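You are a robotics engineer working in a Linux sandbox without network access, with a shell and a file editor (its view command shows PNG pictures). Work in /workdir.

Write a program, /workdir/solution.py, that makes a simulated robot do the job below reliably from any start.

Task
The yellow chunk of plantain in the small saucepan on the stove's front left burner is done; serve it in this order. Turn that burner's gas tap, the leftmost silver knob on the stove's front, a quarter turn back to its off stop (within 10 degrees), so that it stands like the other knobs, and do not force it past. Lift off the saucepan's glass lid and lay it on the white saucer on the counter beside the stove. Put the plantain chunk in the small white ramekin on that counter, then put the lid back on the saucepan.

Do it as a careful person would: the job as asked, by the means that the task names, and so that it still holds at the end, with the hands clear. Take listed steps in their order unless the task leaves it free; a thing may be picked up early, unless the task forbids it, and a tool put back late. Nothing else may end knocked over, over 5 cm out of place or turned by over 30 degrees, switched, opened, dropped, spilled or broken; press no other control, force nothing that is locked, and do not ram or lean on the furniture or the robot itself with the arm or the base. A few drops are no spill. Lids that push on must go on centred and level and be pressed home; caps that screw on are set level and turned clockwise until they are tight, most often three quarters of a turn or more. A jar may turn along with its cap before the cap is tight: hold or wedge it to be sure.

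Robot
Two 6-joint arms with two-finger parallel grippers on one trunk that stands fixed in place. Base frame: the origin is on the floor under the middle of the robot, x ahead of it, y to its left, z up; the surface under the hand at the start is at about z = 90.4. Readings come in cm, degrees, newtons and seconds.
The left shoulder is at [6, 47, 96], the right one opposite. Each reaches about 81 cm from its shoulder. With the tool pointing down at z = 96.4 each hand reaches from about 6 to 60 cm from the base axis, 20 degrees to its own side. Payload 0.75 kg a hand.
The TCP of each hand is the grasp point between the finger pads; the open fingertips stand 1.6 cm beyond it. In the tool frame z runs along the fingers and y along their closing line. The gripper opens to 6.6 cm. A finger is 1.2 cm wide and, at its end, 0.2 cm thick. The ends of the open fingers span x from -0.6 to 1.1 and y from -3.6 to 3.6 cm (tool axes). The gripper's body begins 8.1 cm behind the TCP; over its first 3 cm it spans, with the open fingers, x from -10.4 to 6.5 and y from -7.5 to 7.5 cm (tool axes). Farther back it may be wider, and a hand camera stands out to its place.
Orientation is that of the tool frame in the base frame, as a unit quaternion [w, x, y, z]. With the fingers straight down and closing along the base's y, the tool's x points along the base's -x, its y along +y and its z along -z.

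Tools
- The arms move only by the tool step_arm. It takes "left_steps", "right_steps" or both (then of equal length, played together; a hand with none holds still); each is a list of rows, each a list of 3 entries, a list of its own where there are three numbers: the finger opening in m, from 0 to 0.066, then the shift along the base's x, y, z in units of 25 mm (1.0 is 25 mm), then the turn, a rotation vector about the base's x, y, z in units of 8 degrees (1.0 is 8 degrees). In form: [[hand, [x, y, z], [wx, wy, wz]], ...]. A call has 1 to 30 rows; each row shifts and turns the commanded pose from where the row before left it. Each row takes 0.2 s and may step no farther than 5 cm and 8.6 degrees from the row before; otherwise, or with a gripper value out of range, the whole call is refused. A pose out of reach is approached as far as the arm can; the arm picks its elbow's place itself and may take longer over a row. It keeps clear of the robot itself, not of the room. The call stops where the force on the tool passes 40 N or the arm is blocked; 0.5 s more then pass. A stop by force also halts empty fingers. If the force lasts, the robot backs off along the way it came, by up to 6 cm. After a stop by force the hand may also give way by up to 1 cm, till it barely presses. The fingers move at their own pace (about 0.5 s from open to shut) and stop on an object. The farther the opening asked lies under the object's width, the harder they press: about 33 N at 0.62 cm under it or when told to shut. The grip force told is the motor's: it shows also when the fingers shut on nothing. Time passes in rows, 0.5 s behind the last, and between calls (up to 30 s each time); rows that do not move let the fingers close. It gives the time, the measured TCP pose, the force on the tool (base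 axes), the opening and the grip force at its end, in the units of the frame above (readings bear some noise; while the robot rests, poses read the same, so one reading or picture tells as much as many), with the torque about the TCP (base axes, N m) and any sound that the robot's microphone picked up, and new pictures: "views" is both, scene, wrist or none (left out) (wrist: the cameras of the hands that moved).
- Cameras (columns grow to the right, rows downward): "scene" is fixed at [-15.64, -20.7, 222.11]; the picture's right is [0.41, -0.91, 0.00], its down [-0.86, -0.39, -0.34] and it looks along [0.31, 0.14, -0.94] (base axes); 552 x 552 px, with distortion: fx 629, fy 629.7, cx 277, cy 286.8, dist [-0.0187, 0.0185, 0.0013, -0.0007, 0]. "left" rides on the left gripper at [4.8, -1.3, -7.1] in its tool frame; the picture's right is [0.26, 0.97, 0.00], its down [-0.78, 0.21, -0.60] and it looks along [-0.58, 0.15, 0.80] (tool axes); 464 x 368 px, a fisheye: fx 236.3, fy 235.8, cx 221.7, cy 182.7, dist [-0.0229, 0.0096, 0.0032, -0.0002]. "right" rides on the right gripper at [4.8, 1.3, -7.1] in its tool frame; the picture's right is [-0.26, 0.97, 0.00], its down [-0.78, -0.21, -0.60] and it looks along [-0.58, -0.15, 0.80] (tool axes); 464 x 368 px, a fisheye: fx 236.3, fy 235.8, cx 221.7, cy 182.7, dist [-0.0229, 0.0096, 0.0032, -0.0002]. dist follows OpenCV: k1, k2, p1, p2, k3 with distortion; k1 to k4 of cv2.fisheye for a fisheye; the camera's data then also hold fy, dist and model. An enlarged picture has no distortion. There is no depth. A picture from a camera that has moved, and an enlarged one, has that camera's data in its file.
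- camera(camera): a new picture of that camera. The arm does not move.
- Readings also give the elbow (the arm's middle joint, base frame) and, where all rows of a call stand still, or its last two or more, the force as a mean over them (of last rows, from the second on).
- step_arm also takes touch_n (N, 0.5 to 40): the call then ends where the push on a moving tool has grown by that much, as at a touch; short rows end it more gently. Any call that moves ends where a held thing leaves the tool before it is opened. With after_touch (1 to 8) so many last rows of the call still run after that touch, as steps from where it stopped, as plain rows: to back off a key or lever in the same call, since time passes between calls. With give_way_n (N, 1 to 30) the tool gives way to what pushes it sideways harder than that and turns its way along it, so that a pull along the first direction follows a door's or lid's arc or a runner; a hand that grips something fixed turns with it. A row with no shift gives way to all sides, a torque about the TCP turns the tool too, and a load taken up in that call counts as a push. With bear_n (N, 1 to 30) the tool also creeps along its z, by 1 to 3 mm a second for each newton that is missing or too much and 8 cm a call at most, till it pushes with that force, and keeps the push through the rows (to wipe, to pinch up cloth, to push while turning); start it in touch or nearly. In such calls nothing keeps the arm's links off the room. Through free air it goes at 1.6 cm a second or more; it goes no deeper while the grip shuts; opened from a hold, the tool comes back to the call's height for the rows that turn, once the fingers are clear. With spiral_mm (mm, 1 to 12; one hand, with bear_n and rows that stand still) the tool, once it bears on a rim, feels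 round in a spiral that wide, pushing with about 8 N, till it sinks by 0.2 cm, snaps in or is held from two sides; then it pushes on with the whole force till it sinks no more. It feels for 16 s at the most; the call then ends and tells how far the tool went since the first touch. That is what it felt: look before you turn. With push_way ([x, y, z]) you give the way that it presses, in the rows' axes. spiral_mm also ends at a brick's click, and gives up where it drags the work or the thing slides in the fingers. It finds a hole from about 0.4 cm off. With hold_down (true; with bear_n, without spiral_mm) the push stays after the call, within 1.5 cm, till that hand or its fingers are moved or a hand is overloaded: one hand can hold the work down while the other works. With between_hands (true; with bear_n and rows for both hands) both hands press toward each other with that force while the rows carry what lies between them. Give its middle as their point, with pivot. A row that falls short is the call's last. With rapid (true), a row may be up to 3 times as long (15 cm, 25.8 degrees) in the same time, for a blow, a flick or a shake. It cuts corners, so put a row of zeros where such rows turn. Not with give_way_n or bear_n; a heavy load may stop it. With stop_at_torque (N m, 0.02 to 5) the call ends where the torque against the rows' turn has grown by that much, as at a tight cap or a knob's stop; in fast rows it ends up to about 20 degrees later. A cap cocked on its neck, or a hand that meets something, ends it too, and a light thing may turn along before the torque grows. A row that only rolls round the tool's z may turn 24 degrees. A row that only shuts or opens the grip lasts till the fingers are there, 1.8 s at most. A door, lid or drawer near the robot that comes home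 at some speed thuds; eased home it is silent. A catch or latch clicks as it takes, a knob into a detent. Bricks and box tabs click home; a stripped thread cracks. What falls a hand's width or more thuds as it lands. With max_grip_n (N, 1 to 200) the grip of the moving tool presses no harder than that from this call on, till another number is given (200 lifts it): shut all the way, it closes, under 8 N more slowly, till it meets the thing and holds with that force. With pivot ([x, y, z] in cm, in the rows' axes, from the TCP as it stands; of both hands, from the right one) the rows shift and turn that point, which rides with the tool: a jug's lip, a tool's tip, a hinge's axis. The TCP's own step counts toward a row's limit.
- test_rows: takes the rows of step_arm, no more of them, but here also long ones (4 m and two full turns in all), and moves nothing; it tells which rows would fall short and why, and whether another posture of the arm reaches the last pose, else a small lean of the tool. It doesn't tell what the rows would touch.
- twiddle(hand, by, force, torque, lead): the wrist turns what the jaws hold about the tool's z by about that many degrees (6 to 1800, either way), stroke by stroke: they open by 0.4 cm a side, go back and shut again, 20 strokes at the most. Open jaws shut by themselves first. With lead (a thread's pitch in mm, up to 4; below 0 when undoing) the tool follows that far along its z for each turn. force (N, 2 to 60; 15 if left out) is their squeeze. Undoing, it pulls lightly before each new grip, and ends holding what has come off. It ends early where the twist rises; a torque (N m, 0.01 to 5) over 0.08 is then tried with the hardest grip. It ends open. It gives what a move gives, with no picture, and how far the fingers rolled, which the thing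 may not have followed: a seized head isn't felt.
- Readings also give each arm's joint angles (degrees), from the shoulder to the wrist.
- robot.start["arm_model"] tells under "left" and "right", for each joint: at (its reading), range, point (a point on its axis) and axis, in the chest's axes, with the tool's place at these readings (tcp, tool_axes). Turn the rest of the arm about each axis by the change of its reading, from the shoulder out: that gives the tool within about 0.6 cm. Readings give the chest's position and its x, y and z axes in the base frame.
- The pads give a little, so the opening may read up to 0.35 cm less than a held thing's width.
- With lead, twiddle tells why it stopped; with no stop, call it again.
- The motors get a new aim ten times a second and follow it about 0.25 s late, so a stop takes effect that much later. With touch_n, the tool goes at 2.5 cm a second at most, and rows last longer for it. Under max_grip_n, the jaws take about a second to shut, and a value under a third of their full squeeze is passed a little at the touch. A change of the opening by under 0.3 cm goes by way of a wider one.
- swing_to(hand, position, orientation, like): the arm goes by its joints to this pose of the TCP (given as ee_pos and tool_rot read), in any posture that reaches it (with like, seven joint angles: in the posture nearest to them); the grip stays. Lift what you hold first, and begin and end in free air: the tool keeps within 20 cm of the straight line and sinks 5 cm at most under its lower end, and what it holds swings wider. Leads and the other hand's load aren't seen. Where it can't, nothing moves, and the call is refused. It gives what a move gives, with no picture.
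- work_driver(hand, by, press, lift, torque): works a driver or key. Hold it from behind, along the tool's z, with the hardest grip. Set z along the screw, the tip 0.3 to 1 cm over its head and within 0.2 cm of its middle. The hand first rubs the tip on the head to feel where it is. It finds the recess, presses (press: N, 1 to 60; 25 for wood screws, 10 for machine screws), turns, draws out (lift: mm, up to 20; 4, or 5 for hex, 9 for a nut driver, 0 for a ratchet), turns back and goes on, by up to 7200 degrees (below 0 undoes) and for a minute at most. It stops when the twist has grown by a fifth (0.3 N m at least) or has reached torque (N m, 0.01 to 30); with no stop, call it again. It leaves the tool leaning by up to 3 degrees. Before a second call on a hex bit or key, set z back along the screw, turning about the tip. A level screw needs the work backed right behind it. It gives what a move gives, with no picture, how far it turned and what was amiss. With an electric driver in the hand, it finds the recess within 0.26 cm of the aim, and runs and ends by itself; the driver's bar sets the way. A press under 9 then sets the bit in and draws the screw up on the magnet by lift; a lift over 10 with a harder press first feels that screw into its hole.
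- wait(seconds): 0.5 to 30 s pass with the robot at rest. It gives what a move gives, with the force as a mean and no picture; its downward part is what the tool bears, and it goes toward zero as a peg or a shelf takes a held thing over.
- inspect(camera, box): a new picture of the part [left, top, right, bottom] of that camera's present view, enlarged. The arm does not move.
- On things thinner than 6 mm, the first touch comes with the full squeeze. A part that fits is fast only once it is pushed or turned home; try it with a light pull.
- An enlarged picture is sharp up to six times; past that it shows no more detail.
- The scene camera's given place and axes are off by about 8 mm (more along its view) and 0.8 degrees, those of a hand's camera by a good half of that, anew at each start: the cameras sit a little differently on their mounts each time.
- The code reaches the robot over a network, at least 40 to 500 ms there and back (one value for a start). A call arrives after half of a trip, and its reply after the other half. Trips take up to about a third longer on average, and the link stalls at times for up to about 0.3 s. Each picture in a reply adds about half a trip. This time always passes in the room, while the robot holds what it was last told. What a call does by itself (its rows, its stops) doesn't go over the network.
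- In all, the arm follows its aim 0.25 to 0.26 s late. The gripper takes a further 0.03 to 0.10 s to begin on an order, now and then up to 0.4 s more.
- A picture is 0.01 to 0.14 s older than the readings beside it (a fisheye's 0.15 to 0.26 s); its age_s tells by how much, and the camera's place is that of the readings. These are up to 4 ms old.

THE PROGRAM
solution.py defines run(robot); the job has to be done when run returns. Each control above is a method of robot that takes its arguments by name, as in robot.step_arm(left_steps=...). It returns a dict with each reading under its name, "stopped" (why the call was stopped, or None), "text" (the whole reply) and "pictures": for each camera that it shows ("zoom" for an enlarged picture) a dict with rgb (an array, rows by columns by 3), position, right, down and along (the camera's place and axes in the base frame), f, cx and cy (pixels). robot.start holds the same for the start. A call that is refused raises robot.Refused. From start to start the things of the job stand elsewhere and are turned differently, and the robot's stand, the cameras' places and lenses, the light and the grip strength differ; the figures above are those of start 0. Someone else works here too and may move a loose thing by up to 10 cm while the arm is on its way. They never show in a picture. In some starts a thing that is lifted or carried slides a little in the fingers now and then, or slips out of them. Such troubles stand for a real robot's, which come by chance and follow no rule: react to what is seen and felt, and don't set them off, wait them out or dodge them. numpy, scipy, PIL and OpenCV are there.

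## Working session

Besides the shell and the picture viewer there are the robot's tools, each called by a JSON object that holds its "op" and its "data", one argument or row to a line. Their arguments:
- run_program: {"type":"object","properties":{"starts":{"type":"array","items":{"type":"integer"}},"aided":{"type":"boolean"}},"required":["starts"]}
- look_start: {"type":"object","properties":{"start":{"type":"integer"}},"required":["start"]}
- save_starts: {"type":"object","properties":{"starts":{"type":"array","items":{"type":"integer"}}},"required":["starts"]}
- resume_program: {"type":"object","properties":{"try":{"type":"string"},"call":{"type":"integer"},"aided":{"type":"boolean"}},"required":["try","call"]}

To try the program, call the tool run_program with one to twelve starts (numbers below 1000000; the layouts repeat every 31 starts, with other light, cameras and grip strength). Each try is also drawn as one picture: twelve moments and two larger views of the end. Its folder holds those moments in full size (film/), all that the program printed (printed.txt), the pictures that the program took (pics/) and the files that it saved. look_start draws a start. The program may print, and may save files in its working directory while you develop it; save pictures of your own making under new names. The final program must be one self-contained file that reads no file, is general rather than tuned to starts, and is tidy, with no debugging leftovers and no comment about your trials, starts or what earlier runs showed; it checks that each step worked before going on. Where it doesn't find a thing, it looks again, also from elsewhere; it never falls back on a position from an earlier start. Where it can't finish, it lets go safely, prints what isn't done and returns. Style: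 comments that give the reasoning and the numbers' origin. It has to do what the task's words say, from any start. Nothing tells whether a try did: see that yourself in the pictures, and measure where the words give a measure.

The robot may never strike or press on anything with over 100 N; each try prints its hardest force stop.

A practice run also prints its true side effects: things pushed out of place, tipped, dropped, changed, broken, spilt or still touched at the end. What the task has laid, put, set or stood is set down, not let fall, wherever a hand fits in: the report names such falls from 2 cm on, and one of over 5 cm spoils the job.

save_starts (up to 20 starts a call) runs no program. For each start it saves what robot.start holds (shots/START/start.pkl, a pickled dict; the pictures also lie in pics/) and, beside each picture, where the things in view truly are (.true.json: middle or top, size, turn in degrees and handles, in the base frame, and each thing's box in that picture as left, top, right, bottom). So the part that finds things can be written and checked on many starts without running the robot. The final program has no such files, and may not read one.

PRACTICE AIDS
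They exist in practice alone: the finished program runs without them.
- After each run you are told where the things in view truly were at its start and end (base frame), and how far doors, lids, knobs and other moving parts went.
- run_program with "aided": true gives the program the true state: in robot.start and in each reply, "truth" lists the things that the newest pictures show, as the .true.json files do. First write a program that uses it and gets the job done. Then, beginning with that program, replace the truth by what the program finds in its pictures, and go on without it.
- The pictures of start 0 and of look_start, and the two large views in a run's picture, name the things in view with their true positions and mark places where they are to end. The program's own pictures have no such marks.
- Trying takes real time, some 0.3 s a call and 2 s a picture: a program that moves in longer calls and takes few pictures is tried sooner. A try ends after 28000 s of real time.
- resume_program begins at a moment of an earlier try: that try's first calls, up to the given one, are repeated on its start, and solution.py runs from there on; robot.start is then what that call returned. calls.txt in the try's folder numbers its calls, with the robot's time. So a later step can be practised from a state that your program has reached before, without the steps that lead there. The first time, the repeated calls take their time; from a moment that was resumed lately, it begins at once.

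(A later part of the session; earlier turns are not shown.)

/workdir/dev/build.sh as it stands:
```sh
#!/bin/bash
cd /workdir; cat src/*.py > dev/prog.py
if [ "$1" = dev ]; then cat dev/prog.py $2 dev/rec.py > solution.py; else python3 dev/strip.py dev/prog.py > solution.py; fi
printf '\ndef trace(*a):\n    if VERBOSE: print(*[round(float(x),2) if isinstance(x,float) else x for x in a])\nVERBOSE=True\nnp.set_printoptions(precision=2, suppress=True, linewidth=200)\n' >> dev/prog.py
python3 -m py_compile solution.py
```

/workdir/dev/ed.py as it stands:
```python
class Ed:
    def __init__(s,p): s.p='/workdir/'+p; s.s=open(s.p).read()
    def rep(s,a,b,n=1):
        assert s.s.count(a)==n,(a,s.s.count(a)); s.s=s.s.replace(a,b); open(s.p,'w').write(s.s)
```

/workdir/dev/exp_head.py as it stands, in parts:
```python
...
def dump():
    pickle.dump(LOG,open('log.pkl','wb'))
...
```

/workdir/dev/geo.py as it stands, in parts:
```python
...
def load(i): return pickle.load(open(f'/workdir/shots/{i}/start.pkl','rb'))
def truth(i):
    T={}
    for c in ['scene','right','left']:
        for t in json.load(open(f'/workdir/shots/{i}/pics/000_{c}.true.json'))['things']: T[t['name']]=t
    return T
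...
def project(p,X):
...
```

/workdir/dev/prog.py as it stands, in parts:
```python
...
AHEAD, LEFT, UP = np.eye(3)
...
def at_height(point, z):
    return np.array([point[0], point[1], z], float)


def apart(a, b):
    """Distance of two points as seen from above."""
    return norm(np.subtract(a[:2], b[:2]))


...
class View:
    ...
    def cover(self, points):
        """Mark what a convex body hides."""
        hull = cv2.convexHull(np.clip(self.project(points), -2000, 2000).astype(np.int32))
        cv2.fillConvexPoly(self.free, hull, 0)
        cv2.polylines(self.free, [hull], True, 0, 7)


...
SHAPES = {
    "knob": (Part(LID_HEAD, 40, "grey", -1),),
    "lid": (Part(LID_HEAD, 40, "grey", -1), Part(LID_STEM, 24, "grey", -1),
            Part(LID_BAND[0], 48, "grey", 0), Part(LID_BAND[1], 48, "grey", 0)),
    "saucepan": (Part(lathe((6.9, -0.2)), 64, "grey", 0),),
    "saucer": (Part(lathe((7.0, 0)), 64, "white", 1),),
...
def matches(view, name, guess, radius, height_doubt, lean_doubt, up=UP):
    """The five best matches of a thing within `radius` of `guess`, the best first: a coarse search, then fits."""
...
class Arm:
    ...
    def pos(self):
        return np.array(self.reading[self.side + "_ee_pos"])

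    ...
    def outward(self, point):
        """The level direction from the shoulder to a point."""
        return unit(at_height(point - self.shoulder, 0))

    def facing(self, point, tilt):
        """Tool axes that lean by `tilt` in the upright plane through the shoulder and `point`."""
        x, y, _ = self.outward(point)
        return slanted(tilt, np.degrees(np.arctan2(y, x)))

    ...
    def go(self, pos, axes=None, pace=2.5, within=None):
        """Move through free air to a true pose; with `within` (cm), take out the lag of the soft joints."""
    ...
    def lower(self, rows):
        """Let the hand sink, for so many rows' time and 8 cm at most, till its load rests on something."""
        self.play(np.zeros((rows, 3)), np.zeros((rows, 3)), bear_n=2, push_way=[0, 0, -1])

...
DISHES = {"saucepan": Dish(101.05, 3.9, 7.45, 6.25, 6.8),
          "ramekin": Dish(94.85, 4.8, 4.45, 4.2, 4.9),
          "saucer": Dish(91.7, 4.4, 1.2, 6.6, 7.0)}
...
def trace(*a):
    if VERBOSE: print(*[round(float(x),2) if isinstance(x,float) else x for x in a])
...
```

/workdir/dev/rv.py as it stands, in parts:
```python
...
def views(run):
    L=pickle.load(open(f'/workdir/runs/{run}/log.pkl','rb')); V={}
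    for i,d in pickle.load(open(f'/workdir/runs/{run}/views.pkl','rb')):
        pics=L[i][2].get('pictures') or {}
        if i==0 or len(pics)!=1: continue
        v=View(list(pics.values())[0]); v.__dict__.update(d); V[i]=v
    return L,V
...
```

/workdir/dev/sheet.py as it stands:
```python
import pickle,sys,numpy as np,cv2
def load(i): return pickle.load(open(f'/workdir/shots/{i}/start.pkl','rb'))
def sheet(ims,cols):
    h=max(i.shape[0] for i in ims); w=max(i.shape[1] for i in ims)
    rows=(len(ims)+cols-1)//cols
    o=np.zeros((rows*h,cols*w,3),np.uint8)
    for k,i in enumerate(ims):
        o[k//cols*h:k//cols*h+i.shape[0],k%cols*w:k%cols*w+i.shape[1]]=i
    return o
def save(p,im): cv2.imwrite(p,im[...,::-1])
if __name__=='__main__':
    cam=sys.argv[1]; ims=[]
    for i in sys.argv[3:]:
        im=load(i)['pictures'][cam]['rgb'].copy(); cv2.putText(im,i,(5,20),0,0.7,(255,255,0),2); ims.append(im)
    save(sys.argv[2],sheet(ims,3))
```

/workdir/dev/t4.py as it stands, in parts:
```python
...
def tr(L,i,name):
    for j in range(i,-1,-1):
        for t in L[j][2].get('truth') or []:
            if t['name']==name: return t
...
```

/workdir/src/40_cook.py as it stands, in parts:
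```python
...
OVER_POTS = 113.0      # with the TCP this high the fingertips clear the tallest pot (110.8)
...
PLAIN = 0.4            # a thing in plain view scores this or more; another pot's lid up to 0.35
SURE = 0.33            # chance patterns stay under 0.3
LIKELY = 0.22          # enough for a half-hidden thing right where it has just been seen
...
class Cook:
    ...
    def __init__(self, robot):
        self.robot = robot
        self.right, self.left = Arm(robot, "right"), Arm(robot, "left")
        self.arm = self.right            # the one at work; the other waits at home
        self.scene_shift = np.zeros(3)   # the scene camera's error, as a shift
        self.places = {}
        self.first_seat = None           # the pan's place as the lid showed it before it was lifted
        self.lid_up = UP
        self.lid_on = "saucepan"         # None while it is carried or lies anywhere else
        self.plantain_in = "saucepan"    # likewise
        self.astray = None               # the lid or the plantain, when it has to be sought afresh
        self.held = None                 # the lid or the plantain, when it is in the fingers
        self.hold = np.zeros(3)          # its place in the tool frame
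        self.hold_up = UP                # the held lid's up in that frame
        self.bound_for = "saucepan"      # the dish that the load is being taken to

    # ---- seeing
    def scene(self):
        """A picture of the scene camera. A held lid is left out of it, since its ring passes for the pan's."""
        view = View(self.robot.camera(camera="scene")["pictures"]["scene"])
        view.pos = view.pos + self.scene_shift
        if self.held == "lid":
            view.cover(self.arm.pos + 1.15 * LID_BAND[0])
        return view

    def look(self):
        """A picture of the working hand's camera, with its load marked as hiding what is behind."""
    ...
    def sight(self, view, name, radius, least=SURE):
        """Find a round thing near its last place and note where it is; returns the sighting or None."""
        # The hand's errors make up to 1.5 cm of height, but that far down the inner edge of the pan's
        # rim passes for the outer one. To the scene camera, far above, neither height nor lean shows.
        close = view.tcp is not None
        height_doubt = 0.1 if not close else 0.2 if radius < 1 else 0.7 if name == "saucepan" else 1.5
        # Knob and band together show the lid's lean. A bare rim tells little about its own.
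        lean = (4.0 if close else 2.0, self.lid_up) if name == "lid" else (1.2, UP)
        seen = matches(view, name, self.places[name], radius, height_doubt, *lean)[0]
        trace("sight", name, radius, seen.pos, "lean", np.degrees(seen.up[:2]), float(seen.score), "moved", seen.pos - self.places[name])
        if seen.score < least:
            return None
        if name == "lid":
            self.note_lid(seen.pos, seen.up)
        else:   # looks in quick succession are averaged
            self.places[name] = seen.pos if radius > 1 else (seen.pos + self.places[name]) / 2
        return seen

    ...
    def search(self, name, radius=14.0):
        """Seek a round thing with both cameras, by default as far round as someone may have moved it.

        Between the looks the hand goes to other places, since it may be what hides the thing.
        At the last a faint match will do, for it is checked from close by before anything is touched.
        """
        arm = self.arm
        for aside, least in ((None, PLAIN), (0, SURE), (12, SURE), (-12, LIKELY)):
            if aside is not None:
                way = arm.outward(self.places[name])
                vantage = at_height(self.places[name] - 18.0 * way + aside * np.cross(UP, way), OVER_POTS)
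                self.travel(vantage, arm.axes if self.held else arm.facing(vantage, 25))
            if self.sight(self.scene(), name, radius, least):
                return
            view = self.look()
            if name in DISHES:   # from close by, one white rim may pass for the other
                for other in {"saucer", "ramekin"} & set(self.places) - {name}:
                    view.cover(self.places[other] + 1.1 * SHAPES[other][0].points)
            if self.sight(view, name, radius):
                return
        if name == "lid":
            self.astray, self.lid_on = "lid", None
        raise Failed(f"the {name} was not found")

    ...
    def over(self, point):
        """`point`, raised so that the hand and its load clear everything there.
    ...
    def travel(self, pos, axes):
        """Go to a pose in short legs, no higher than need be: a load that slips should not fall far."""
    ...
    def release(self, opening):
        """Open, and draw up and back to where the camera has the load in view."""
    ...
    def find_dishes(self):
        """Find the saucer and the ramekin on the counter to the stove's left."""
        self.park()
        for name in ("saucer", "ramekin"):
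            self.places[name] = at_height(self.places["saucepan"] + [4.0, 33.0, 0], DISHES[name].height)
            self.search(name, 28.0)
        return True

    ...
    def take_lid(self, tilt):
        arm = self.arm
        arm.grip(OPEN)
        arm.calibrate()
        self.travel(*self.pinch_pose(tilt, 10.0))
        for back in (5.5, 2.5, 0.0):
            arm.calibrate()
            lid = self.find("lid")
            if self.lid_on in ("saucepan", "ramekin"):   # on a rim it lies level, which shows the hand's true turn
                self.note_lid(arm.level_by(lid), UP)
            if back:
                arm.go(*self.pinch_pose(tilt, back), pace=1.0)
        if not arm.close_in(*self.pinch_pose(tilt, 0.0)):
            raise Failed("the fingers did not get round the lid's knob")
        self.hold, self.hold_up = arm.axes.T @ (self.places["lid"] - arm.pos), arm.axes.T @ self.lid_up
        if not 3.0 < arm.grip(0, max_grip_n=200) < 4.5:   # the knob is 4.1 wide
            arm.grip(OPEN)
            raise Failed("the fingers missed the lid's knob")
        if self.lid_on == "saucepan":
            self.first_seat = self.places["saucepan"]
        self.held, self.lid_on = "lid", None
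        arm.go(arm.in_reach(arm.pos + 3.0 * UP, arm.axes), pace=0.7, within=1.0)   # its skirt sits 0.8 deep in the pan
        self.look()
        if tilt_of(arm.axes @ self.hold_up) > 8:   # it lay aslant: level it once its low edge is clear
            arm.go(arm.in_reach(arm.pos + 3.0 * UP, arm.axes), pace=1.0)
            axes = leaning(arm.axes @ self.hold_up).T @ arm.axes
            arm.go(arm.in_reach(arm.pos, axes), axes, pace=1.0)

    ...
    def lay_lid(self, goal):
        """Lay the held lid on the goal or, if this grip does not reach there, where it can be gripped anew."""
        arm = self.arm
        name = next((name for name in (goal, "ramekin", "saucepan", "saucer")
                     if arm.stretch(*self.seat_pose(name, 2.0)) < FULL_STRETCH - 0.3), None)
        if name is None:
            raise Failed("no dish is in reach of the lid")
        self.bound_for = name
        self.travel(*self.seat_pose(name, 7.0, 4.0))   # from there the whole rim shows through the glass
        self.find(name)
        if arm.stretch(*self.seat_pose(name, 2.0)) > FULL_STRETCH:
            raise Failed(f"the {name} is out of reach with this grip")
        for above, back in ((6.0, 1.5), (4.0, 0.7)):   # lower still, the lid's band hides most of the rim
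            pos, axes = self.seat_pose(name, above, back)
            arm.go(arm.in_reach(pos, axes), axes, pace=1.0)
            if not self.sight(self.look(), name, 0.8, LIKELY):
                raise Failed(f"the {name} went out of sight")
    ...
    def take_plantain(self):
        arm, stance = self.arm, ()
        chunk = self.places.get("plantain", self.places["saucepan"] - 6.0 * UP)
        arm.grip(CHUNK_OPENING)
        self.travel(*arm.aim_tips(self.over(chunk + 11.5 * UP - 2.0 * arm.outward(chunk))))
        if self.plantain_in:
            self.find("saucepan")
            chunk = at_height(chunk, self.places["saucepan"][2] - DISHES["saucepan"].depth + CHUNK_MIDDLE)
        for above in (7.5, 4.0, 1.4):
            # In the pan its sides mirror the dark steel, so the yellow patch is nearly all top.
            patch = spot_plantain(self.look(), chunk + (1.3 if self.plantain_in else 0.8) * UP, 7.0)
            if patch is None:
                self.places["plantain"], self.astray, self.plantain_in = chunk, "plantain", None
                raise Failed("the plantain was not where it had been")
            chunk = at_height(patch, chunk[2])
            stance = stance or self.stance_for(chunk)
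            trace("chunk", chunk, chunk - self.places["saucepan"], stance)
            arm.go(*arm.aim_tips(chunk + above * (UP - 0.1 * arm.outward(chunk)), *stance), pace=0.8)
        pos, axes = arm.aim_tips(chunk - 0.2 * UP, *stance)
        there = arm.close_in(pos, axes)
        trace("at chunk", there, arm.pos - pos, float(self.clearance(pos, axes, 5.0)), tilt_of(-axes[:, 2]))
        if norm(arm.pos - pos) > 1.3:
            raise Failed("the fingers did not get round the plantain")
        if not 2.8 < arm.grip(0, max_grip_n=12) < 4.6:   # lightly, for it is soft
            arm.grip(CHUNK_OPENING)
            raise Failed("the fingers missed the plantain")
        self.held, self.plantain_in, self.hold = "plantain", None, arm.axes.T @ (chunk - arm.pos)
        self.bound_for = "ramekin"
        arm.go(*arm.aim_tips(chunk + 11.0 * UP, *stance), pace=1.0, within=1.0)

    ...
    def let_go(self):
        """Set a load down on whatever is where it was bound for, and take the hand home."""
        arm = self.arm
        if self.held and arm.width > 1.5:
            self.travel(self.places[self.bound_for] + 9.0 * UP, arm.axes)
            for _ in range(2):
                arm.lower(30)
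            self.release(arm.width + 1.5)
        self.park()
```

```bash
cd /workdir && grep -v "held\|tap\|patch" runs/024_start0/trace.txt | head -70 | cut -c1-150; echo; tail -22 runs/024_start4/trace.txt | cut -c1-150; python3 dev/lg.py 2>&1 | head -5; cat dev/lg.py; cat dev/rv.py; cat dev/draw.py
```

```text
#0 FAULTS ['blind']
#1 sight lid 18.00 [ 48.   -31.01 104.95] lean [0. 0.] 0.00 moved [-0. -0.  0.]
#2 sight lid 18.00 [ 44.08 -30.97 105.91] lean [-1.65  0.47] 0.35 moved [-3.92  0.04  0.96]
#9 mount right [ 0.21 -0.04  0.38] 0.82
#15 sight saucer 28.00 [46.95  2.69 91.7 ] lean [0. 0.] 0.00 moved [ 0. -0.  0.]
#16 sight saucer 28.00 [38.84  4.05 90.02] lean [1.1  0.04] 0.38 moved [-8.12  1.37 -1.68]
#17 sight ramekin 28.00 [46.95  2.69 94.85] lean [0. 0.] 0.00 moved [ 0. -0.  0.]
#18 sight ramekin 28.00 [ 49.47 -10.23  96.04] lean [-0.09 -0.8 ] 0.40 moved [  2.52 -12.92   1.19]
#18 plan right 23 [(23, 'right'), (47.8, 'right'), (inf, 'left'), (inf, 'left')]
#23 sight lid 3.00 [ 43.85 -30.95 105.43] lean [-2.36  1.06] 0.60 moved [ 0.89 -0.64 -0.48]
#25 sight lid 3.00 [ 43.44 -30.71 105.22] lean [ 0.   -0.13] 0.51 moved [-0.01  0.06 -0.06]
#27 sight lid 3.00 [ 43.44 -30.68 105.19] lean [0.15 0.02] 0.51 moved [ 0.01  0.05 -0.02]
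#38 sight saucer 3.00 [39.72  0.82 89.4 ] lean [ 0.06 -0.42] 0.13 moved [ 0.88 -3.24 -0.62]
#39 sight saucer 14.00 [38.84  4.05 90.02] lean [0. 0.] 0.00 moved [ 0. -0.  0.]
#40 sight saucer 14.00 [39.04  0.63 90.18] lean [-0.48  0.25] 0.21 moved [ 0.2  -3.42  0.16]
#44 sight saucer 14.00 [38.84  4.05 90.02] lean [0. 0.] 0.00 moved [ 0. -0.  0.]
#45 sight saucer 14.00 [41.04  4.37 88.2 ] lean [ 0.3  -1.21] 0.45 moved [ 2.2   0.32 -1.82]
#45 SETBACK the saucer was not where it had been
#49 sight saucer 3.00 [39.27  1.67 89.96] lean [ 0.23 -0.33] 0.08 moved [-1.77 -2.7   1.76]
#50 sight saucer 14.00 [41.04  4.37 88.2 ] lean [0. 0.] 0.00 moved [0. 0. 0.]
#51 sight saucer 14.00 [39.12  0.78 90.09] lean [ 0.7  -0.64] 0.16 moved [-1.92 -3.59  1.9 ]
#56 sight saucer 14.00 [41.04  4.37 88.2 ] lean [0. 0.] 0.00 moved [0. 0. 0.]
#57 sight saucer 14.00 [41.25  4.89 86.26] lean [0.03 0.6 ] 0.55 moved [ 0.22  0.52 -1.94]
#57 SETBACK the saucer was not where it had been
#62 STOP stopped in row 2 (right hand): the force on the tool passed its limit at 40 N (the readings are from after the stop); the commanded pose is n
#62 SETBACK the right arm was stopped: stopped in row 2 (right hand): the force on the tool passed its limit at 40 N (the readings are from after the 
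#68 sight saucer 3.00 [41.44  2.54 88.75] lean [-0.09 -0.32] 0.02 moved [ 0.18 -2.35  2.49]
#69 sight saucer 14.00 [41.25  4.89 86.26] lean [0. 0.] 0.00 moved [0. 0. 0.]
#70 sight saucer 14.00 [55.07 10.06 85.89] lean [-0.03 -0.16] 0.17 moved [13.82  5.17 -0.37]
#78 sight saucer 14.00 [41.25  4.89 86.26] lean [0. 0.] 0.00 moved [0. 0. 0.]
#79 sight saucer 14.00 [41.24  4.88 86.27] lean [-0.07  0.78] 0.60 moved [-0.01 -0.01  0.01]
#79 SETBACK the saucer was not where it had been
#86 sight saucer 3.00 [39.28  0.83 90.01] lean [ 0.22 -0.05] 0.08 moved [-1.96 -4.05  3.74]
#87 sight saucer 14.00 [41.24  4.88 86.27] lean [0. 0.] 0.00 moved [0. 0. 0.]
#88 sight saucer 14.00 [55.42 10.29 85.43] lean [-0.06 -0.29] 0.13 moved [14.18  5.41 -0.84]
#93 sight saucer 14.00 [41.24  4.88 86.27] lean [0. 0.] 0.00 moved [0. 0. 0.]
#94 sight saucer 14.00 [41.16  4.87 86.29] lean [0.06 0.43] 0.56 moved [-0.08 -0.01  0.01]
#94 SETBACK the saucer was not where it had been
#101 sight saucer 3.00 [39.44  7.02 84.12] lean [-0.19  0.12] -0.03 moved [-1.72  2.14 -2.16]
#102 sight saucer 14.00 [41.16  4.87 86.29] lean [0. 0.] 0.00 moved [ 0. -0.  0.]
#103 sight saucer 14.00 [37.61 -3.41 85.94] lean [-0.01 -0.01] 0.10 moved [-3.56 -8.29 -0.35]
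#109 sight saucer 14.00 [41.16  4.87 86.29] lean [0. 0.] 0.00 moved [ 0. -0.  0.]
#110 sight saucer 14.00 [41.31  5.02 86.51] lean [-0.14  0.51] 0.52 moved [0.15 0.15 0.23]
#110 SETBACK the saucer was not where it had been
#117 sight saucer 3.00 [39.96  1.7  88.19] lean [ 0.06 -0.  ] 0.02 moved [-1.35 -3.33  1.67]
#118 sight saucer 14.00 [41.31  5.02 86.51] lean [0. 0.] 0.00 moved [0. 0. 0.]
#119 sight saucer 14.00 [37.32 -3.64 86.5 ] lean [0.01 0.  ] 0.09 moved [-3.99 -8.67 -0.01]
#127 sight saucer 14.00 [41.31  5.02 86.51] lean [0. 0.] 0.00 moved [0. 0. 0.]
#128 sight saucer 14.00 [41.16  5.02 86.87] lean [-0.16  0.48] 0.54 moved [-0.15 -0.    0.35]
#128 SETBACK the saucer was not where it had been
#135 sight saucer 3.00 [39.75  3.36 88.54] lean [-0.18  0.09] 0.04 moved [-1.41 -1.66  1.67]
#136 sight saucer 14.00 [41.16  5.02 86.87] lean [0. 0.] 0.00 moved [ 0. -0.  0.]
#137 sight saucer 14.00 [37.97 -3.64 85.81] lean [ 0.01 -0.04] 0.07 moved [-3.19 -8.66 -1.05]
#145 sight saucer 14.00 [41.16  5.02 86.87] lean [0. 0.] 0.00 moved [ 0. -0.  0.]
#146 sight saucer 14.00 [41.01  4.72 86.58] lean [-0.12  0.46] 0.57 moved [-0.15 -0.3  -0.29]
#146 SETBACK the saucer was not where it had been

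#95 held [-0.04 -0.01 -0.04] lean [ 0.44 -0.72] 0.24 3.85
#96 over seat [ 0.25 -0.15  0.27]
#97 on seat [ 0.24 -0.19 -0.02]
#102 sight lid 3.00 [61.22 11.46 96.4 ] lean [-0.31  0.46] 0.46 moved [-0.12  0.04  0.03]
#102 laid saucer [ 0.11 -0.15  0.02] [-0.31  0.46]
#110 sight saucepan 3.00 [ 54.27 -21.13 100.44] lean [-0.08 -1.05] 0.57 moved [ 0.71 -0.4  -0.39]
#111 patch [ 53.81 -20.85  95.99] 9.39 1.19
#111 chunk [ 53.81 -20.85  94.69] [-0.46  0.28 -5.75] (4, 0, 0)
#113 patch [ 53.84 -20.79  95.99] 9.41 1.16
#113 chunk [ 53.84 -20.79  94.69] [-0.43  0.34 -5.75] (4, 0, 0)
#115 patch [ 53.8  -20.79  95.99] 9.20 1.21
#115 chunk [ 53.8  -20.79  94.69] [-0.47  0.34 -5.75] (4, 0, 0)
#118 at chunk True [ 0.01 -0.04 -0.19] 0.01 6.00
#121 SETBACK injected
#122 SETBACK injected
#122 SETBACK injected
#122 SETBACK injected
#122 SETBACK injected
#122 SETBACK injected
#122 SETBACK injected
#122 SETBACK injected
#130 SOUND heard: thud
Traceback (most recent call last):
  File "/workdir/dev/lg.py", line 19, in <module>
    if sys.argv[1]=='rows': rows(sys.argv[2],*map(int,sys.argv[3:]))
       ~~~~~~~~^^^
IndexError: list index out of range
import sys,pickle; sys.path.insert(0,'/workdir/dev')
import numpy as np,cv2,glob
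from sheet import sheet,save
np.set_printoptions(precision=2,suppress=True,linewidth=200)
def log(run): return pickle.load(open(f'/workdir/runs/{run}/log.pkl','rb'))
def rows(run,a=0,b=999):
    for i,(n,k,r,who) in enumerate(log(run)):
        if not a<=i<=b or n not in('step_arm',): continue
        h='right' if 'right_steps' in k else 'left';S=k[h+'_steps'];d=np.sum([s[1] for s in S],0)*2.5;w=np.sum([s[2] for s in S],0)*8
        print(i,h[0],'>'.join(who.split('>')[-4:-1]).replace('>shift','').replace('>play',''),'d',d,'w%.0f'%np.linalg.norm(w),'p',r[h+'_ee_pos'],'F',r[h+'_wrist_force'],'g',r[h+'_grip_width'],r[h+'_grasp_force'],(r['stopped'] or '')[:60])
def pics(run,idx=None,cols=4,scale=1.0,out='/workdir/dev/a.png'):
    ims=[]
    for i,(n,k,r,who) in enumerate(log(run)):
        if idx and i not in idx: continue
        for c,p in (r.get('pictures') or {}).items():
            im=cv2.resize(p['rgb'],None,fx=scale,fy=scale,interpolation=cv2.INTER_AREA);cv2.putText(im,f'{i} '+'>'.join(who.split('>')[-3:-1]),(5,15),0,0.45,(255,255,0),1);ims.append(im)
    save(out,sheet(ims,cols))
if __name__=='__main__':
    if sys.argv[1]=='rows': rows(sys.argv[2],*map(int,sys.argv[3:]))
    else: pics(sys.argv[2],[int(x) for x in sys.argv[5:]],int(sys.argv[3]),float(sys.argv[4]))
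import sys,pickle; sys.path.insert(0,'/workdir/dev')
from prog import *
import prog
from draw import draw
from sheet import sheet,save
def views(run):
    L=pickle.load(open(f'/workdir/runs/{run}/log.pkl','rb')); V={}
    for i,d in pickle.load(open(f'/workdir/runs/{run}/views.pkl','rb')):
        pics=L[i][2].get('pictures') or {}
        if i==0 or len(pics)!=1: continue
        v=View(list(pics.values())[0]); v.__dict__.update(d); V[i]=v
    return L,V
def true(L,i,name):
    for j in range(i,-1,-1):
        for t in L[j][2].get('truth') or []:
            if t['name']==name: return at_height(t['centre'],t['foot_top_z'][0])
def width(L,i,side='right'):
    for j in range(i,-1,-1):
        if side+'_grip_width' in L[j][2]: return L[j][2][side+'_grip_width']
import numpy as np,cv2
from prog import *
def draw(view,items,scale=1.5,label=''):
    im=cv2.resize(view.rgb,None,fx=scale,fy=scale,interpolation=cv2.INTER_CUBIC)
    m=cv2.resize(view.free,im.shape[1::-1],interpolation=cv2.INTER_NEAREST)
    im[m==0]=(im[m==0]*0.7+np.array([0,0,60])).astype(np.uint8)
    for shape,pos,up,col in items:
        for part,o,_ in outlines(view,shape,pos,leaning(up)):
            for p in (view.project(o)+0.5)*scale-0.5: cv2.circle(im,(int(p[0]*16),int(p[1]*16)),16,col,-1,cv2.LINE_AA,4)
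    cv2.putText(im,label,(5,15),0,0.5,(255,255,0),1)
    return im
```

```bash
cd /workdir && ls runs | tr '\n' ' '; cat > dev/t15.py <<'EOF'
# wide hand-camera search: true vs false scores by distance
from t4 import *
import glob,os
from multiprocessing import Pool
def one(run):
    L,V=views(run); out=[]; rng=np.random.default_rng(0)
    if not L[0][2].get('truth'): return out
    idx=[i for i,v in V.items() if v.tcp is not None and v.tcp[2]>104]
    for i in idx[::2][:9]:
        v=V[i]; lid=np.array(tr(L,i,'saucepan lid')['centre'])
        P={n:at_height(tr(L,i,n)['centre'],DISHES[n].height) for n in ('saucer','ramekin')}
        for n in P:
            if apart(lid,P[n])<5 and lid[2]<99: continue
            g=(P['saucer']+P['ramekin'])/2; g[2]=P[n][2]
            if apart(v.tcp,g)>45: continue
            M=matches(v,n,g,28,1.0,1.2)
            t=max([m.score for m in M if apart(m.pos,P[n])<3.5],default=0); f=max([m for m in M if apart(m.pos,P[n])>=3.5],key=lambda m:m.score,default=None)
            out.append((run,i,n,round(apart(v.tcp,P[n])),round(v.tcp[2]),round(t,2),round(f.score,2) if f else 0,round(apart(v.tcp,f.pos)) if f else 0,round(f.pos[2]-g[2],1) if f else 0, round(min(apart(f.pos,p) for p in P.values())) if f else 0))
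    return out
if __name__=='__main__':
    runs=[os.path.basename(d) for p in ('023','024','014') for d in glob.glob(f'/workdir/runs/{p}_start*')]
    R=sum(Pool(2).map(one,runs),[]); pickle.dump(R,open('/tmp/t15.pkl','wb'))
    print(len(R))
    for r in sorted(R,key=lambda r:-r[6])[:25]: print(*r)
    print('true scores near',np.sort([r[5] for r in R if r[3]<30]).round(2))
EOF
cd dev; time OMP_NUM_THREADS=1 timeout 570 python3 t15.py
```

```text
003_start0 004_start12 005_start26 005_start4 005_start9 006_start21 007_start0 007_start12 008_start12 008_start22 008_start4 009_start0 009_start10 010_start0 010_start1 011_start0 011_start22 011_start9 012_start11 012_start13 012_start2 012_start3 012_start5 012_start6 012_start7 012_start8 013_start14 013_start15 013_start16 014_start15 014_start17 014_start18 015_start15 016_start0 017_start0 018_start0 018_start7 018_start8 019_start14 019_start16 019_start18 023_start25 023_start41 023_start47 023_start50 024_start0 024_start1 024_start2 024_start3 024_start4 150
024_start1 119 ramekin 32 107 0 0.65 19 2.6 11
014_start15 165 ramekin 29 109 0 0.65 20 3.0 11
014_start15 47 ramekin 29 113 0 0.64 22 3.2 12
024_start4 25 ramekin 29 107 0 0.63 21 2.0 13
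014_start15 51 ramekin 30 107 0 0.63 21 2.0 11
024_start4 21 ramekin 31 113 0 0.62 25 2.6 12
014_start17 129 ramekin 31 111 0 0.59 19 3.1 11
023_start25 66 ramekin 2 107 0 0.58 13 2.8 9
014_start17 133 ramekin 30 109 0 0.58 17 2.1 10
023_start47 67 ramekin 1 105 0 0.57 13 2.6 9
024_start1 34 ramekin 32 107 0 0.57 21 2.2 10
024_start4 35 ramekin 4 106 0.51 0.56 11 1.8 9
023_start47 49 saucer 34 114 0 0.55 32 1.1 4
024_start1 30 ramekin 32 115 0.41 0.55 22 2.4 11
014_start18 53 ramekin 25 107 0 0.55 26 1.8 11
024_start2 39 ramekin 1 104 0 0.54 12 1.9 9
024_start0 25 ramekin 31 110 0 0.54 21 2.8 10
014_start17 142 ramekin 31 113 0 0.54 19 2.0 9
023_start47 63 ramekin 3 106 0 0.52 14 3.2 10
023_start50 57 ramekin 31 107 0.47 0.52 23 2.6 12
014_start18 176 ramekin 2 108 0.58 0.51 16 1.1 4
014_start17 50 ramekin 30 106 0 0.51 20 0.2 9
014_start18 67 saucer 21 105 0.21 0.5 5 -2.0 4
014_start15 161 ramekin 30 112 0 0.5 22 3.4 11
023_start50 65 ramekin 4 106 0.53 0.48 12 1.5 8
true scores near [0.   0.   0.   0.   0.   0.   0.   0.   0.   0.   0.   0.   0.   0.   0.   0.   0.   0.   0.   0.   0.   0.   0.   0.   0.   0.19 0.21 0.35 0.35 0.35 0.35 0.36 0.38 0.39 0.39 0.4  0.41 0.41 0.42
 0.43 0.43 0.43 0.44 0.45 0.45 0.46 0.47 0.49 0.49 0.5  0.5  0.5  0.5  0.51 0.51 0.52 0.52 0.53 0.53 0.53 0.53 0.54 0.54 0.54 0.54 0.55 0.55 0.55 0.56 0.56 0.56 0.57 0.57 0.58 0.59 0.59 0.6  0.62
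 0.63 0.63 0.64 0.64 0.65 0.67 0.67]
real	1m51.614s
user	3m7.566s
sys	0m16.057s
```

```bash
cd /workdir && python3 - <<'EOF'
import sys; sys.path.insert(0,'dev')
from ed import Ed
e=Ed('src/40_cook.py')
e.rep('''        seen = matches(view, name, self.places[name], radius, height_doubt, *lean)[0]
        trace("sight", name, radius, seen.pos, "lean", np.degrees(seen.up[:2]), float(seen.score), "moved", seen.pos - self.places[name])
        if seen.score < least:
            return None
''','''        # At a wrong height, one rim passes for another of a different size.
        seen = next((match for match in matches(view, name, self.places[name], radius, height_doubt, *lean)
                     if abs(match.pos[2] - self.places[name][2]) < 2.5), None)
        trace("sight", name, radius, *([] if seen is None else [seen.pos, "lean", np.degrees(seen.up[:2]), float(seen.score), "moved", seen.pos - self.places[name]]))
        if seen is None or seen.score < least:
            return None
''')
e.rep('''        Between the looks the hand goes to other places, since it may be what hides the thing.
        At the last a faint match will do, for it is checked from close by before anything is touched.
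        """
        arm = self.arm
        for aside, least in ((None, PLAIN), (0, SURE), (12, SURE), (-12, LIKELY)):
            if aside is not None:
                way = arm.outward(self.places[name])
                vantage = at_height(self.places[name] - 18.0 * way + aside * np.cross(UP, way), OVER_POTS)
                self.travel(vantage, arm.axes if self.held else arm.facing(vantage, 25))
            if self.sight(self.scene(), name, radius, least):
                return
            view = self.look()
            if name in DISHES:   # from close by, one white rim may pass for the other
                for other in {"saucer", "ramekin"} & set(self.places) - {name}:
                    view.cover(self.places[other] + 1.1 * SHAPES[other][0].points)
            if self.sight(view, name, radius):
                return
''','''        Between the looks the hand goes to other places, since it may be what hides the thing.
        Its own camera is asked from up there only: lower down, the saucer passes for the ramekin.
        At the last a faint match will do, for it is checked from close by before anything is touched.
        """
        arm = self.arm
        if name in DISHES:
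            self.places[name] = at_height(self.places[name], DISHES[name].height)
        if self.sight(self.scene(), name, radius, PLAIN):
            return
        way = arm.outward(self.places[name])
        for back, aside, least in ((18, 0, SURE), (26, 12, SURE), (12, -12, LIKELY)):
            vantage = at_height(self.places[name] - back * way + aside * np.cross(UP, way), OVER_POTS)
            self.travel(vantage, arm.axes if self.held else arm.facing(vantage, 10))
            if self.sight(self.scene(), name, radius, least) or self.sight(self.look(), name, radius, PLAIN):
                return
''')
e.rep('''            self.places[name] = at_height(self.places["saucepan"] + [4.0, 33.0, 0], DISHES[name].height)
            self.search(name, 28.0)
''','''            self.places[name] = self.places["saucepan"] + 30.0 * LEFT   # the stove ends 15 cm to the pan's left
            self.search(name, 28.0)
''')
e.rep('''        self.bound_for = "saucepan"      # the dish that the load is being taken to
''','''        self.taken_at = None             # the hand's pose as it took the load
''')
e.rep('''        self.held, self.lid_on = "lid", None
''','''        self.held, self.lid_on, self.taken_at = "lid", None, (arm.pos, arm.axes)
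''')
e.rep('''        self.bound_for = name
''','')
e.rep('''        self.bound_for = "ramekin"
''','''        self.taken_at = arm.pos, arm.axes
''')
e.rep('''        """Set a load down on whatever is where it was bound for, and take the hand home."""
        arm = self.arm
        if self.held and arm.width > 1.5:
            self.travel(self.places[self.bound_for] + 9.0 * UP, arm.axes)
            for _ in range(2):
                arm.lower(30)
            self.release(arm.width + 1.5)
''','''        """Set a load back down where it was taken, which is sure to be in reach, and take the hand home."""
        arm = self.arm
        if self.held and arm.width > 1.5:
            pos, axes = self.taken_at
            self.travel(self.over(pos), axes)
            arm.go(pos + 3.0 * UP, pace=1.0, within=0.5)
            arm.lower(30)
            self.release(arm.width + 0.8)
''')
EOF
python3 - <<'EOF'
import sys; sys.path.insert(0,'/workdir/dev')
import geo,numpy as np,cv2
s=geo.load(0); p=s['pictures']['scene']; T=geo.truth(0); c=np.array(T['saucepan lid']['centre'])
im=cv2.resize(p['rgb'],None,fx=2,fy=2)
for dy in (10,15,20,30):
    q=geo.project(p,[c[0],c[1]+dy,90])*2; cv2.circle(im,(int(q[0]),int(q[1])),3,(255,0,0),-1)
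cv2.imwrite('/tmp/a.png',im[200:900,300:1104,::-1])
EOF
```

```text
(no output)
```

View /tmp/a.png

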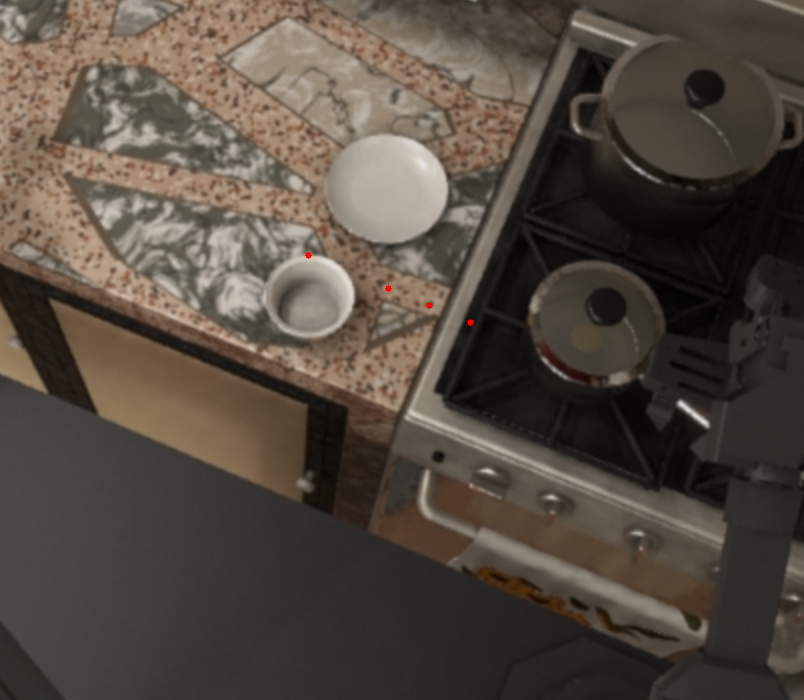

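```bash
cd /workdir && sed -i 's/the stove ends 15 cm/the stove ends 14 cm/' src/40_cook.py && cd dev && python3 mkfault.py 0:blind 12:blind,move-lay_lid-ramekin/-6/7 7:blind,move-lay_lid-saucer/-6/-7 4:giveup-put_plantain 9:giveup-lay_lid && cd .. && dev/build.sh dev dev/fault.py
```

```text
(no output)
```

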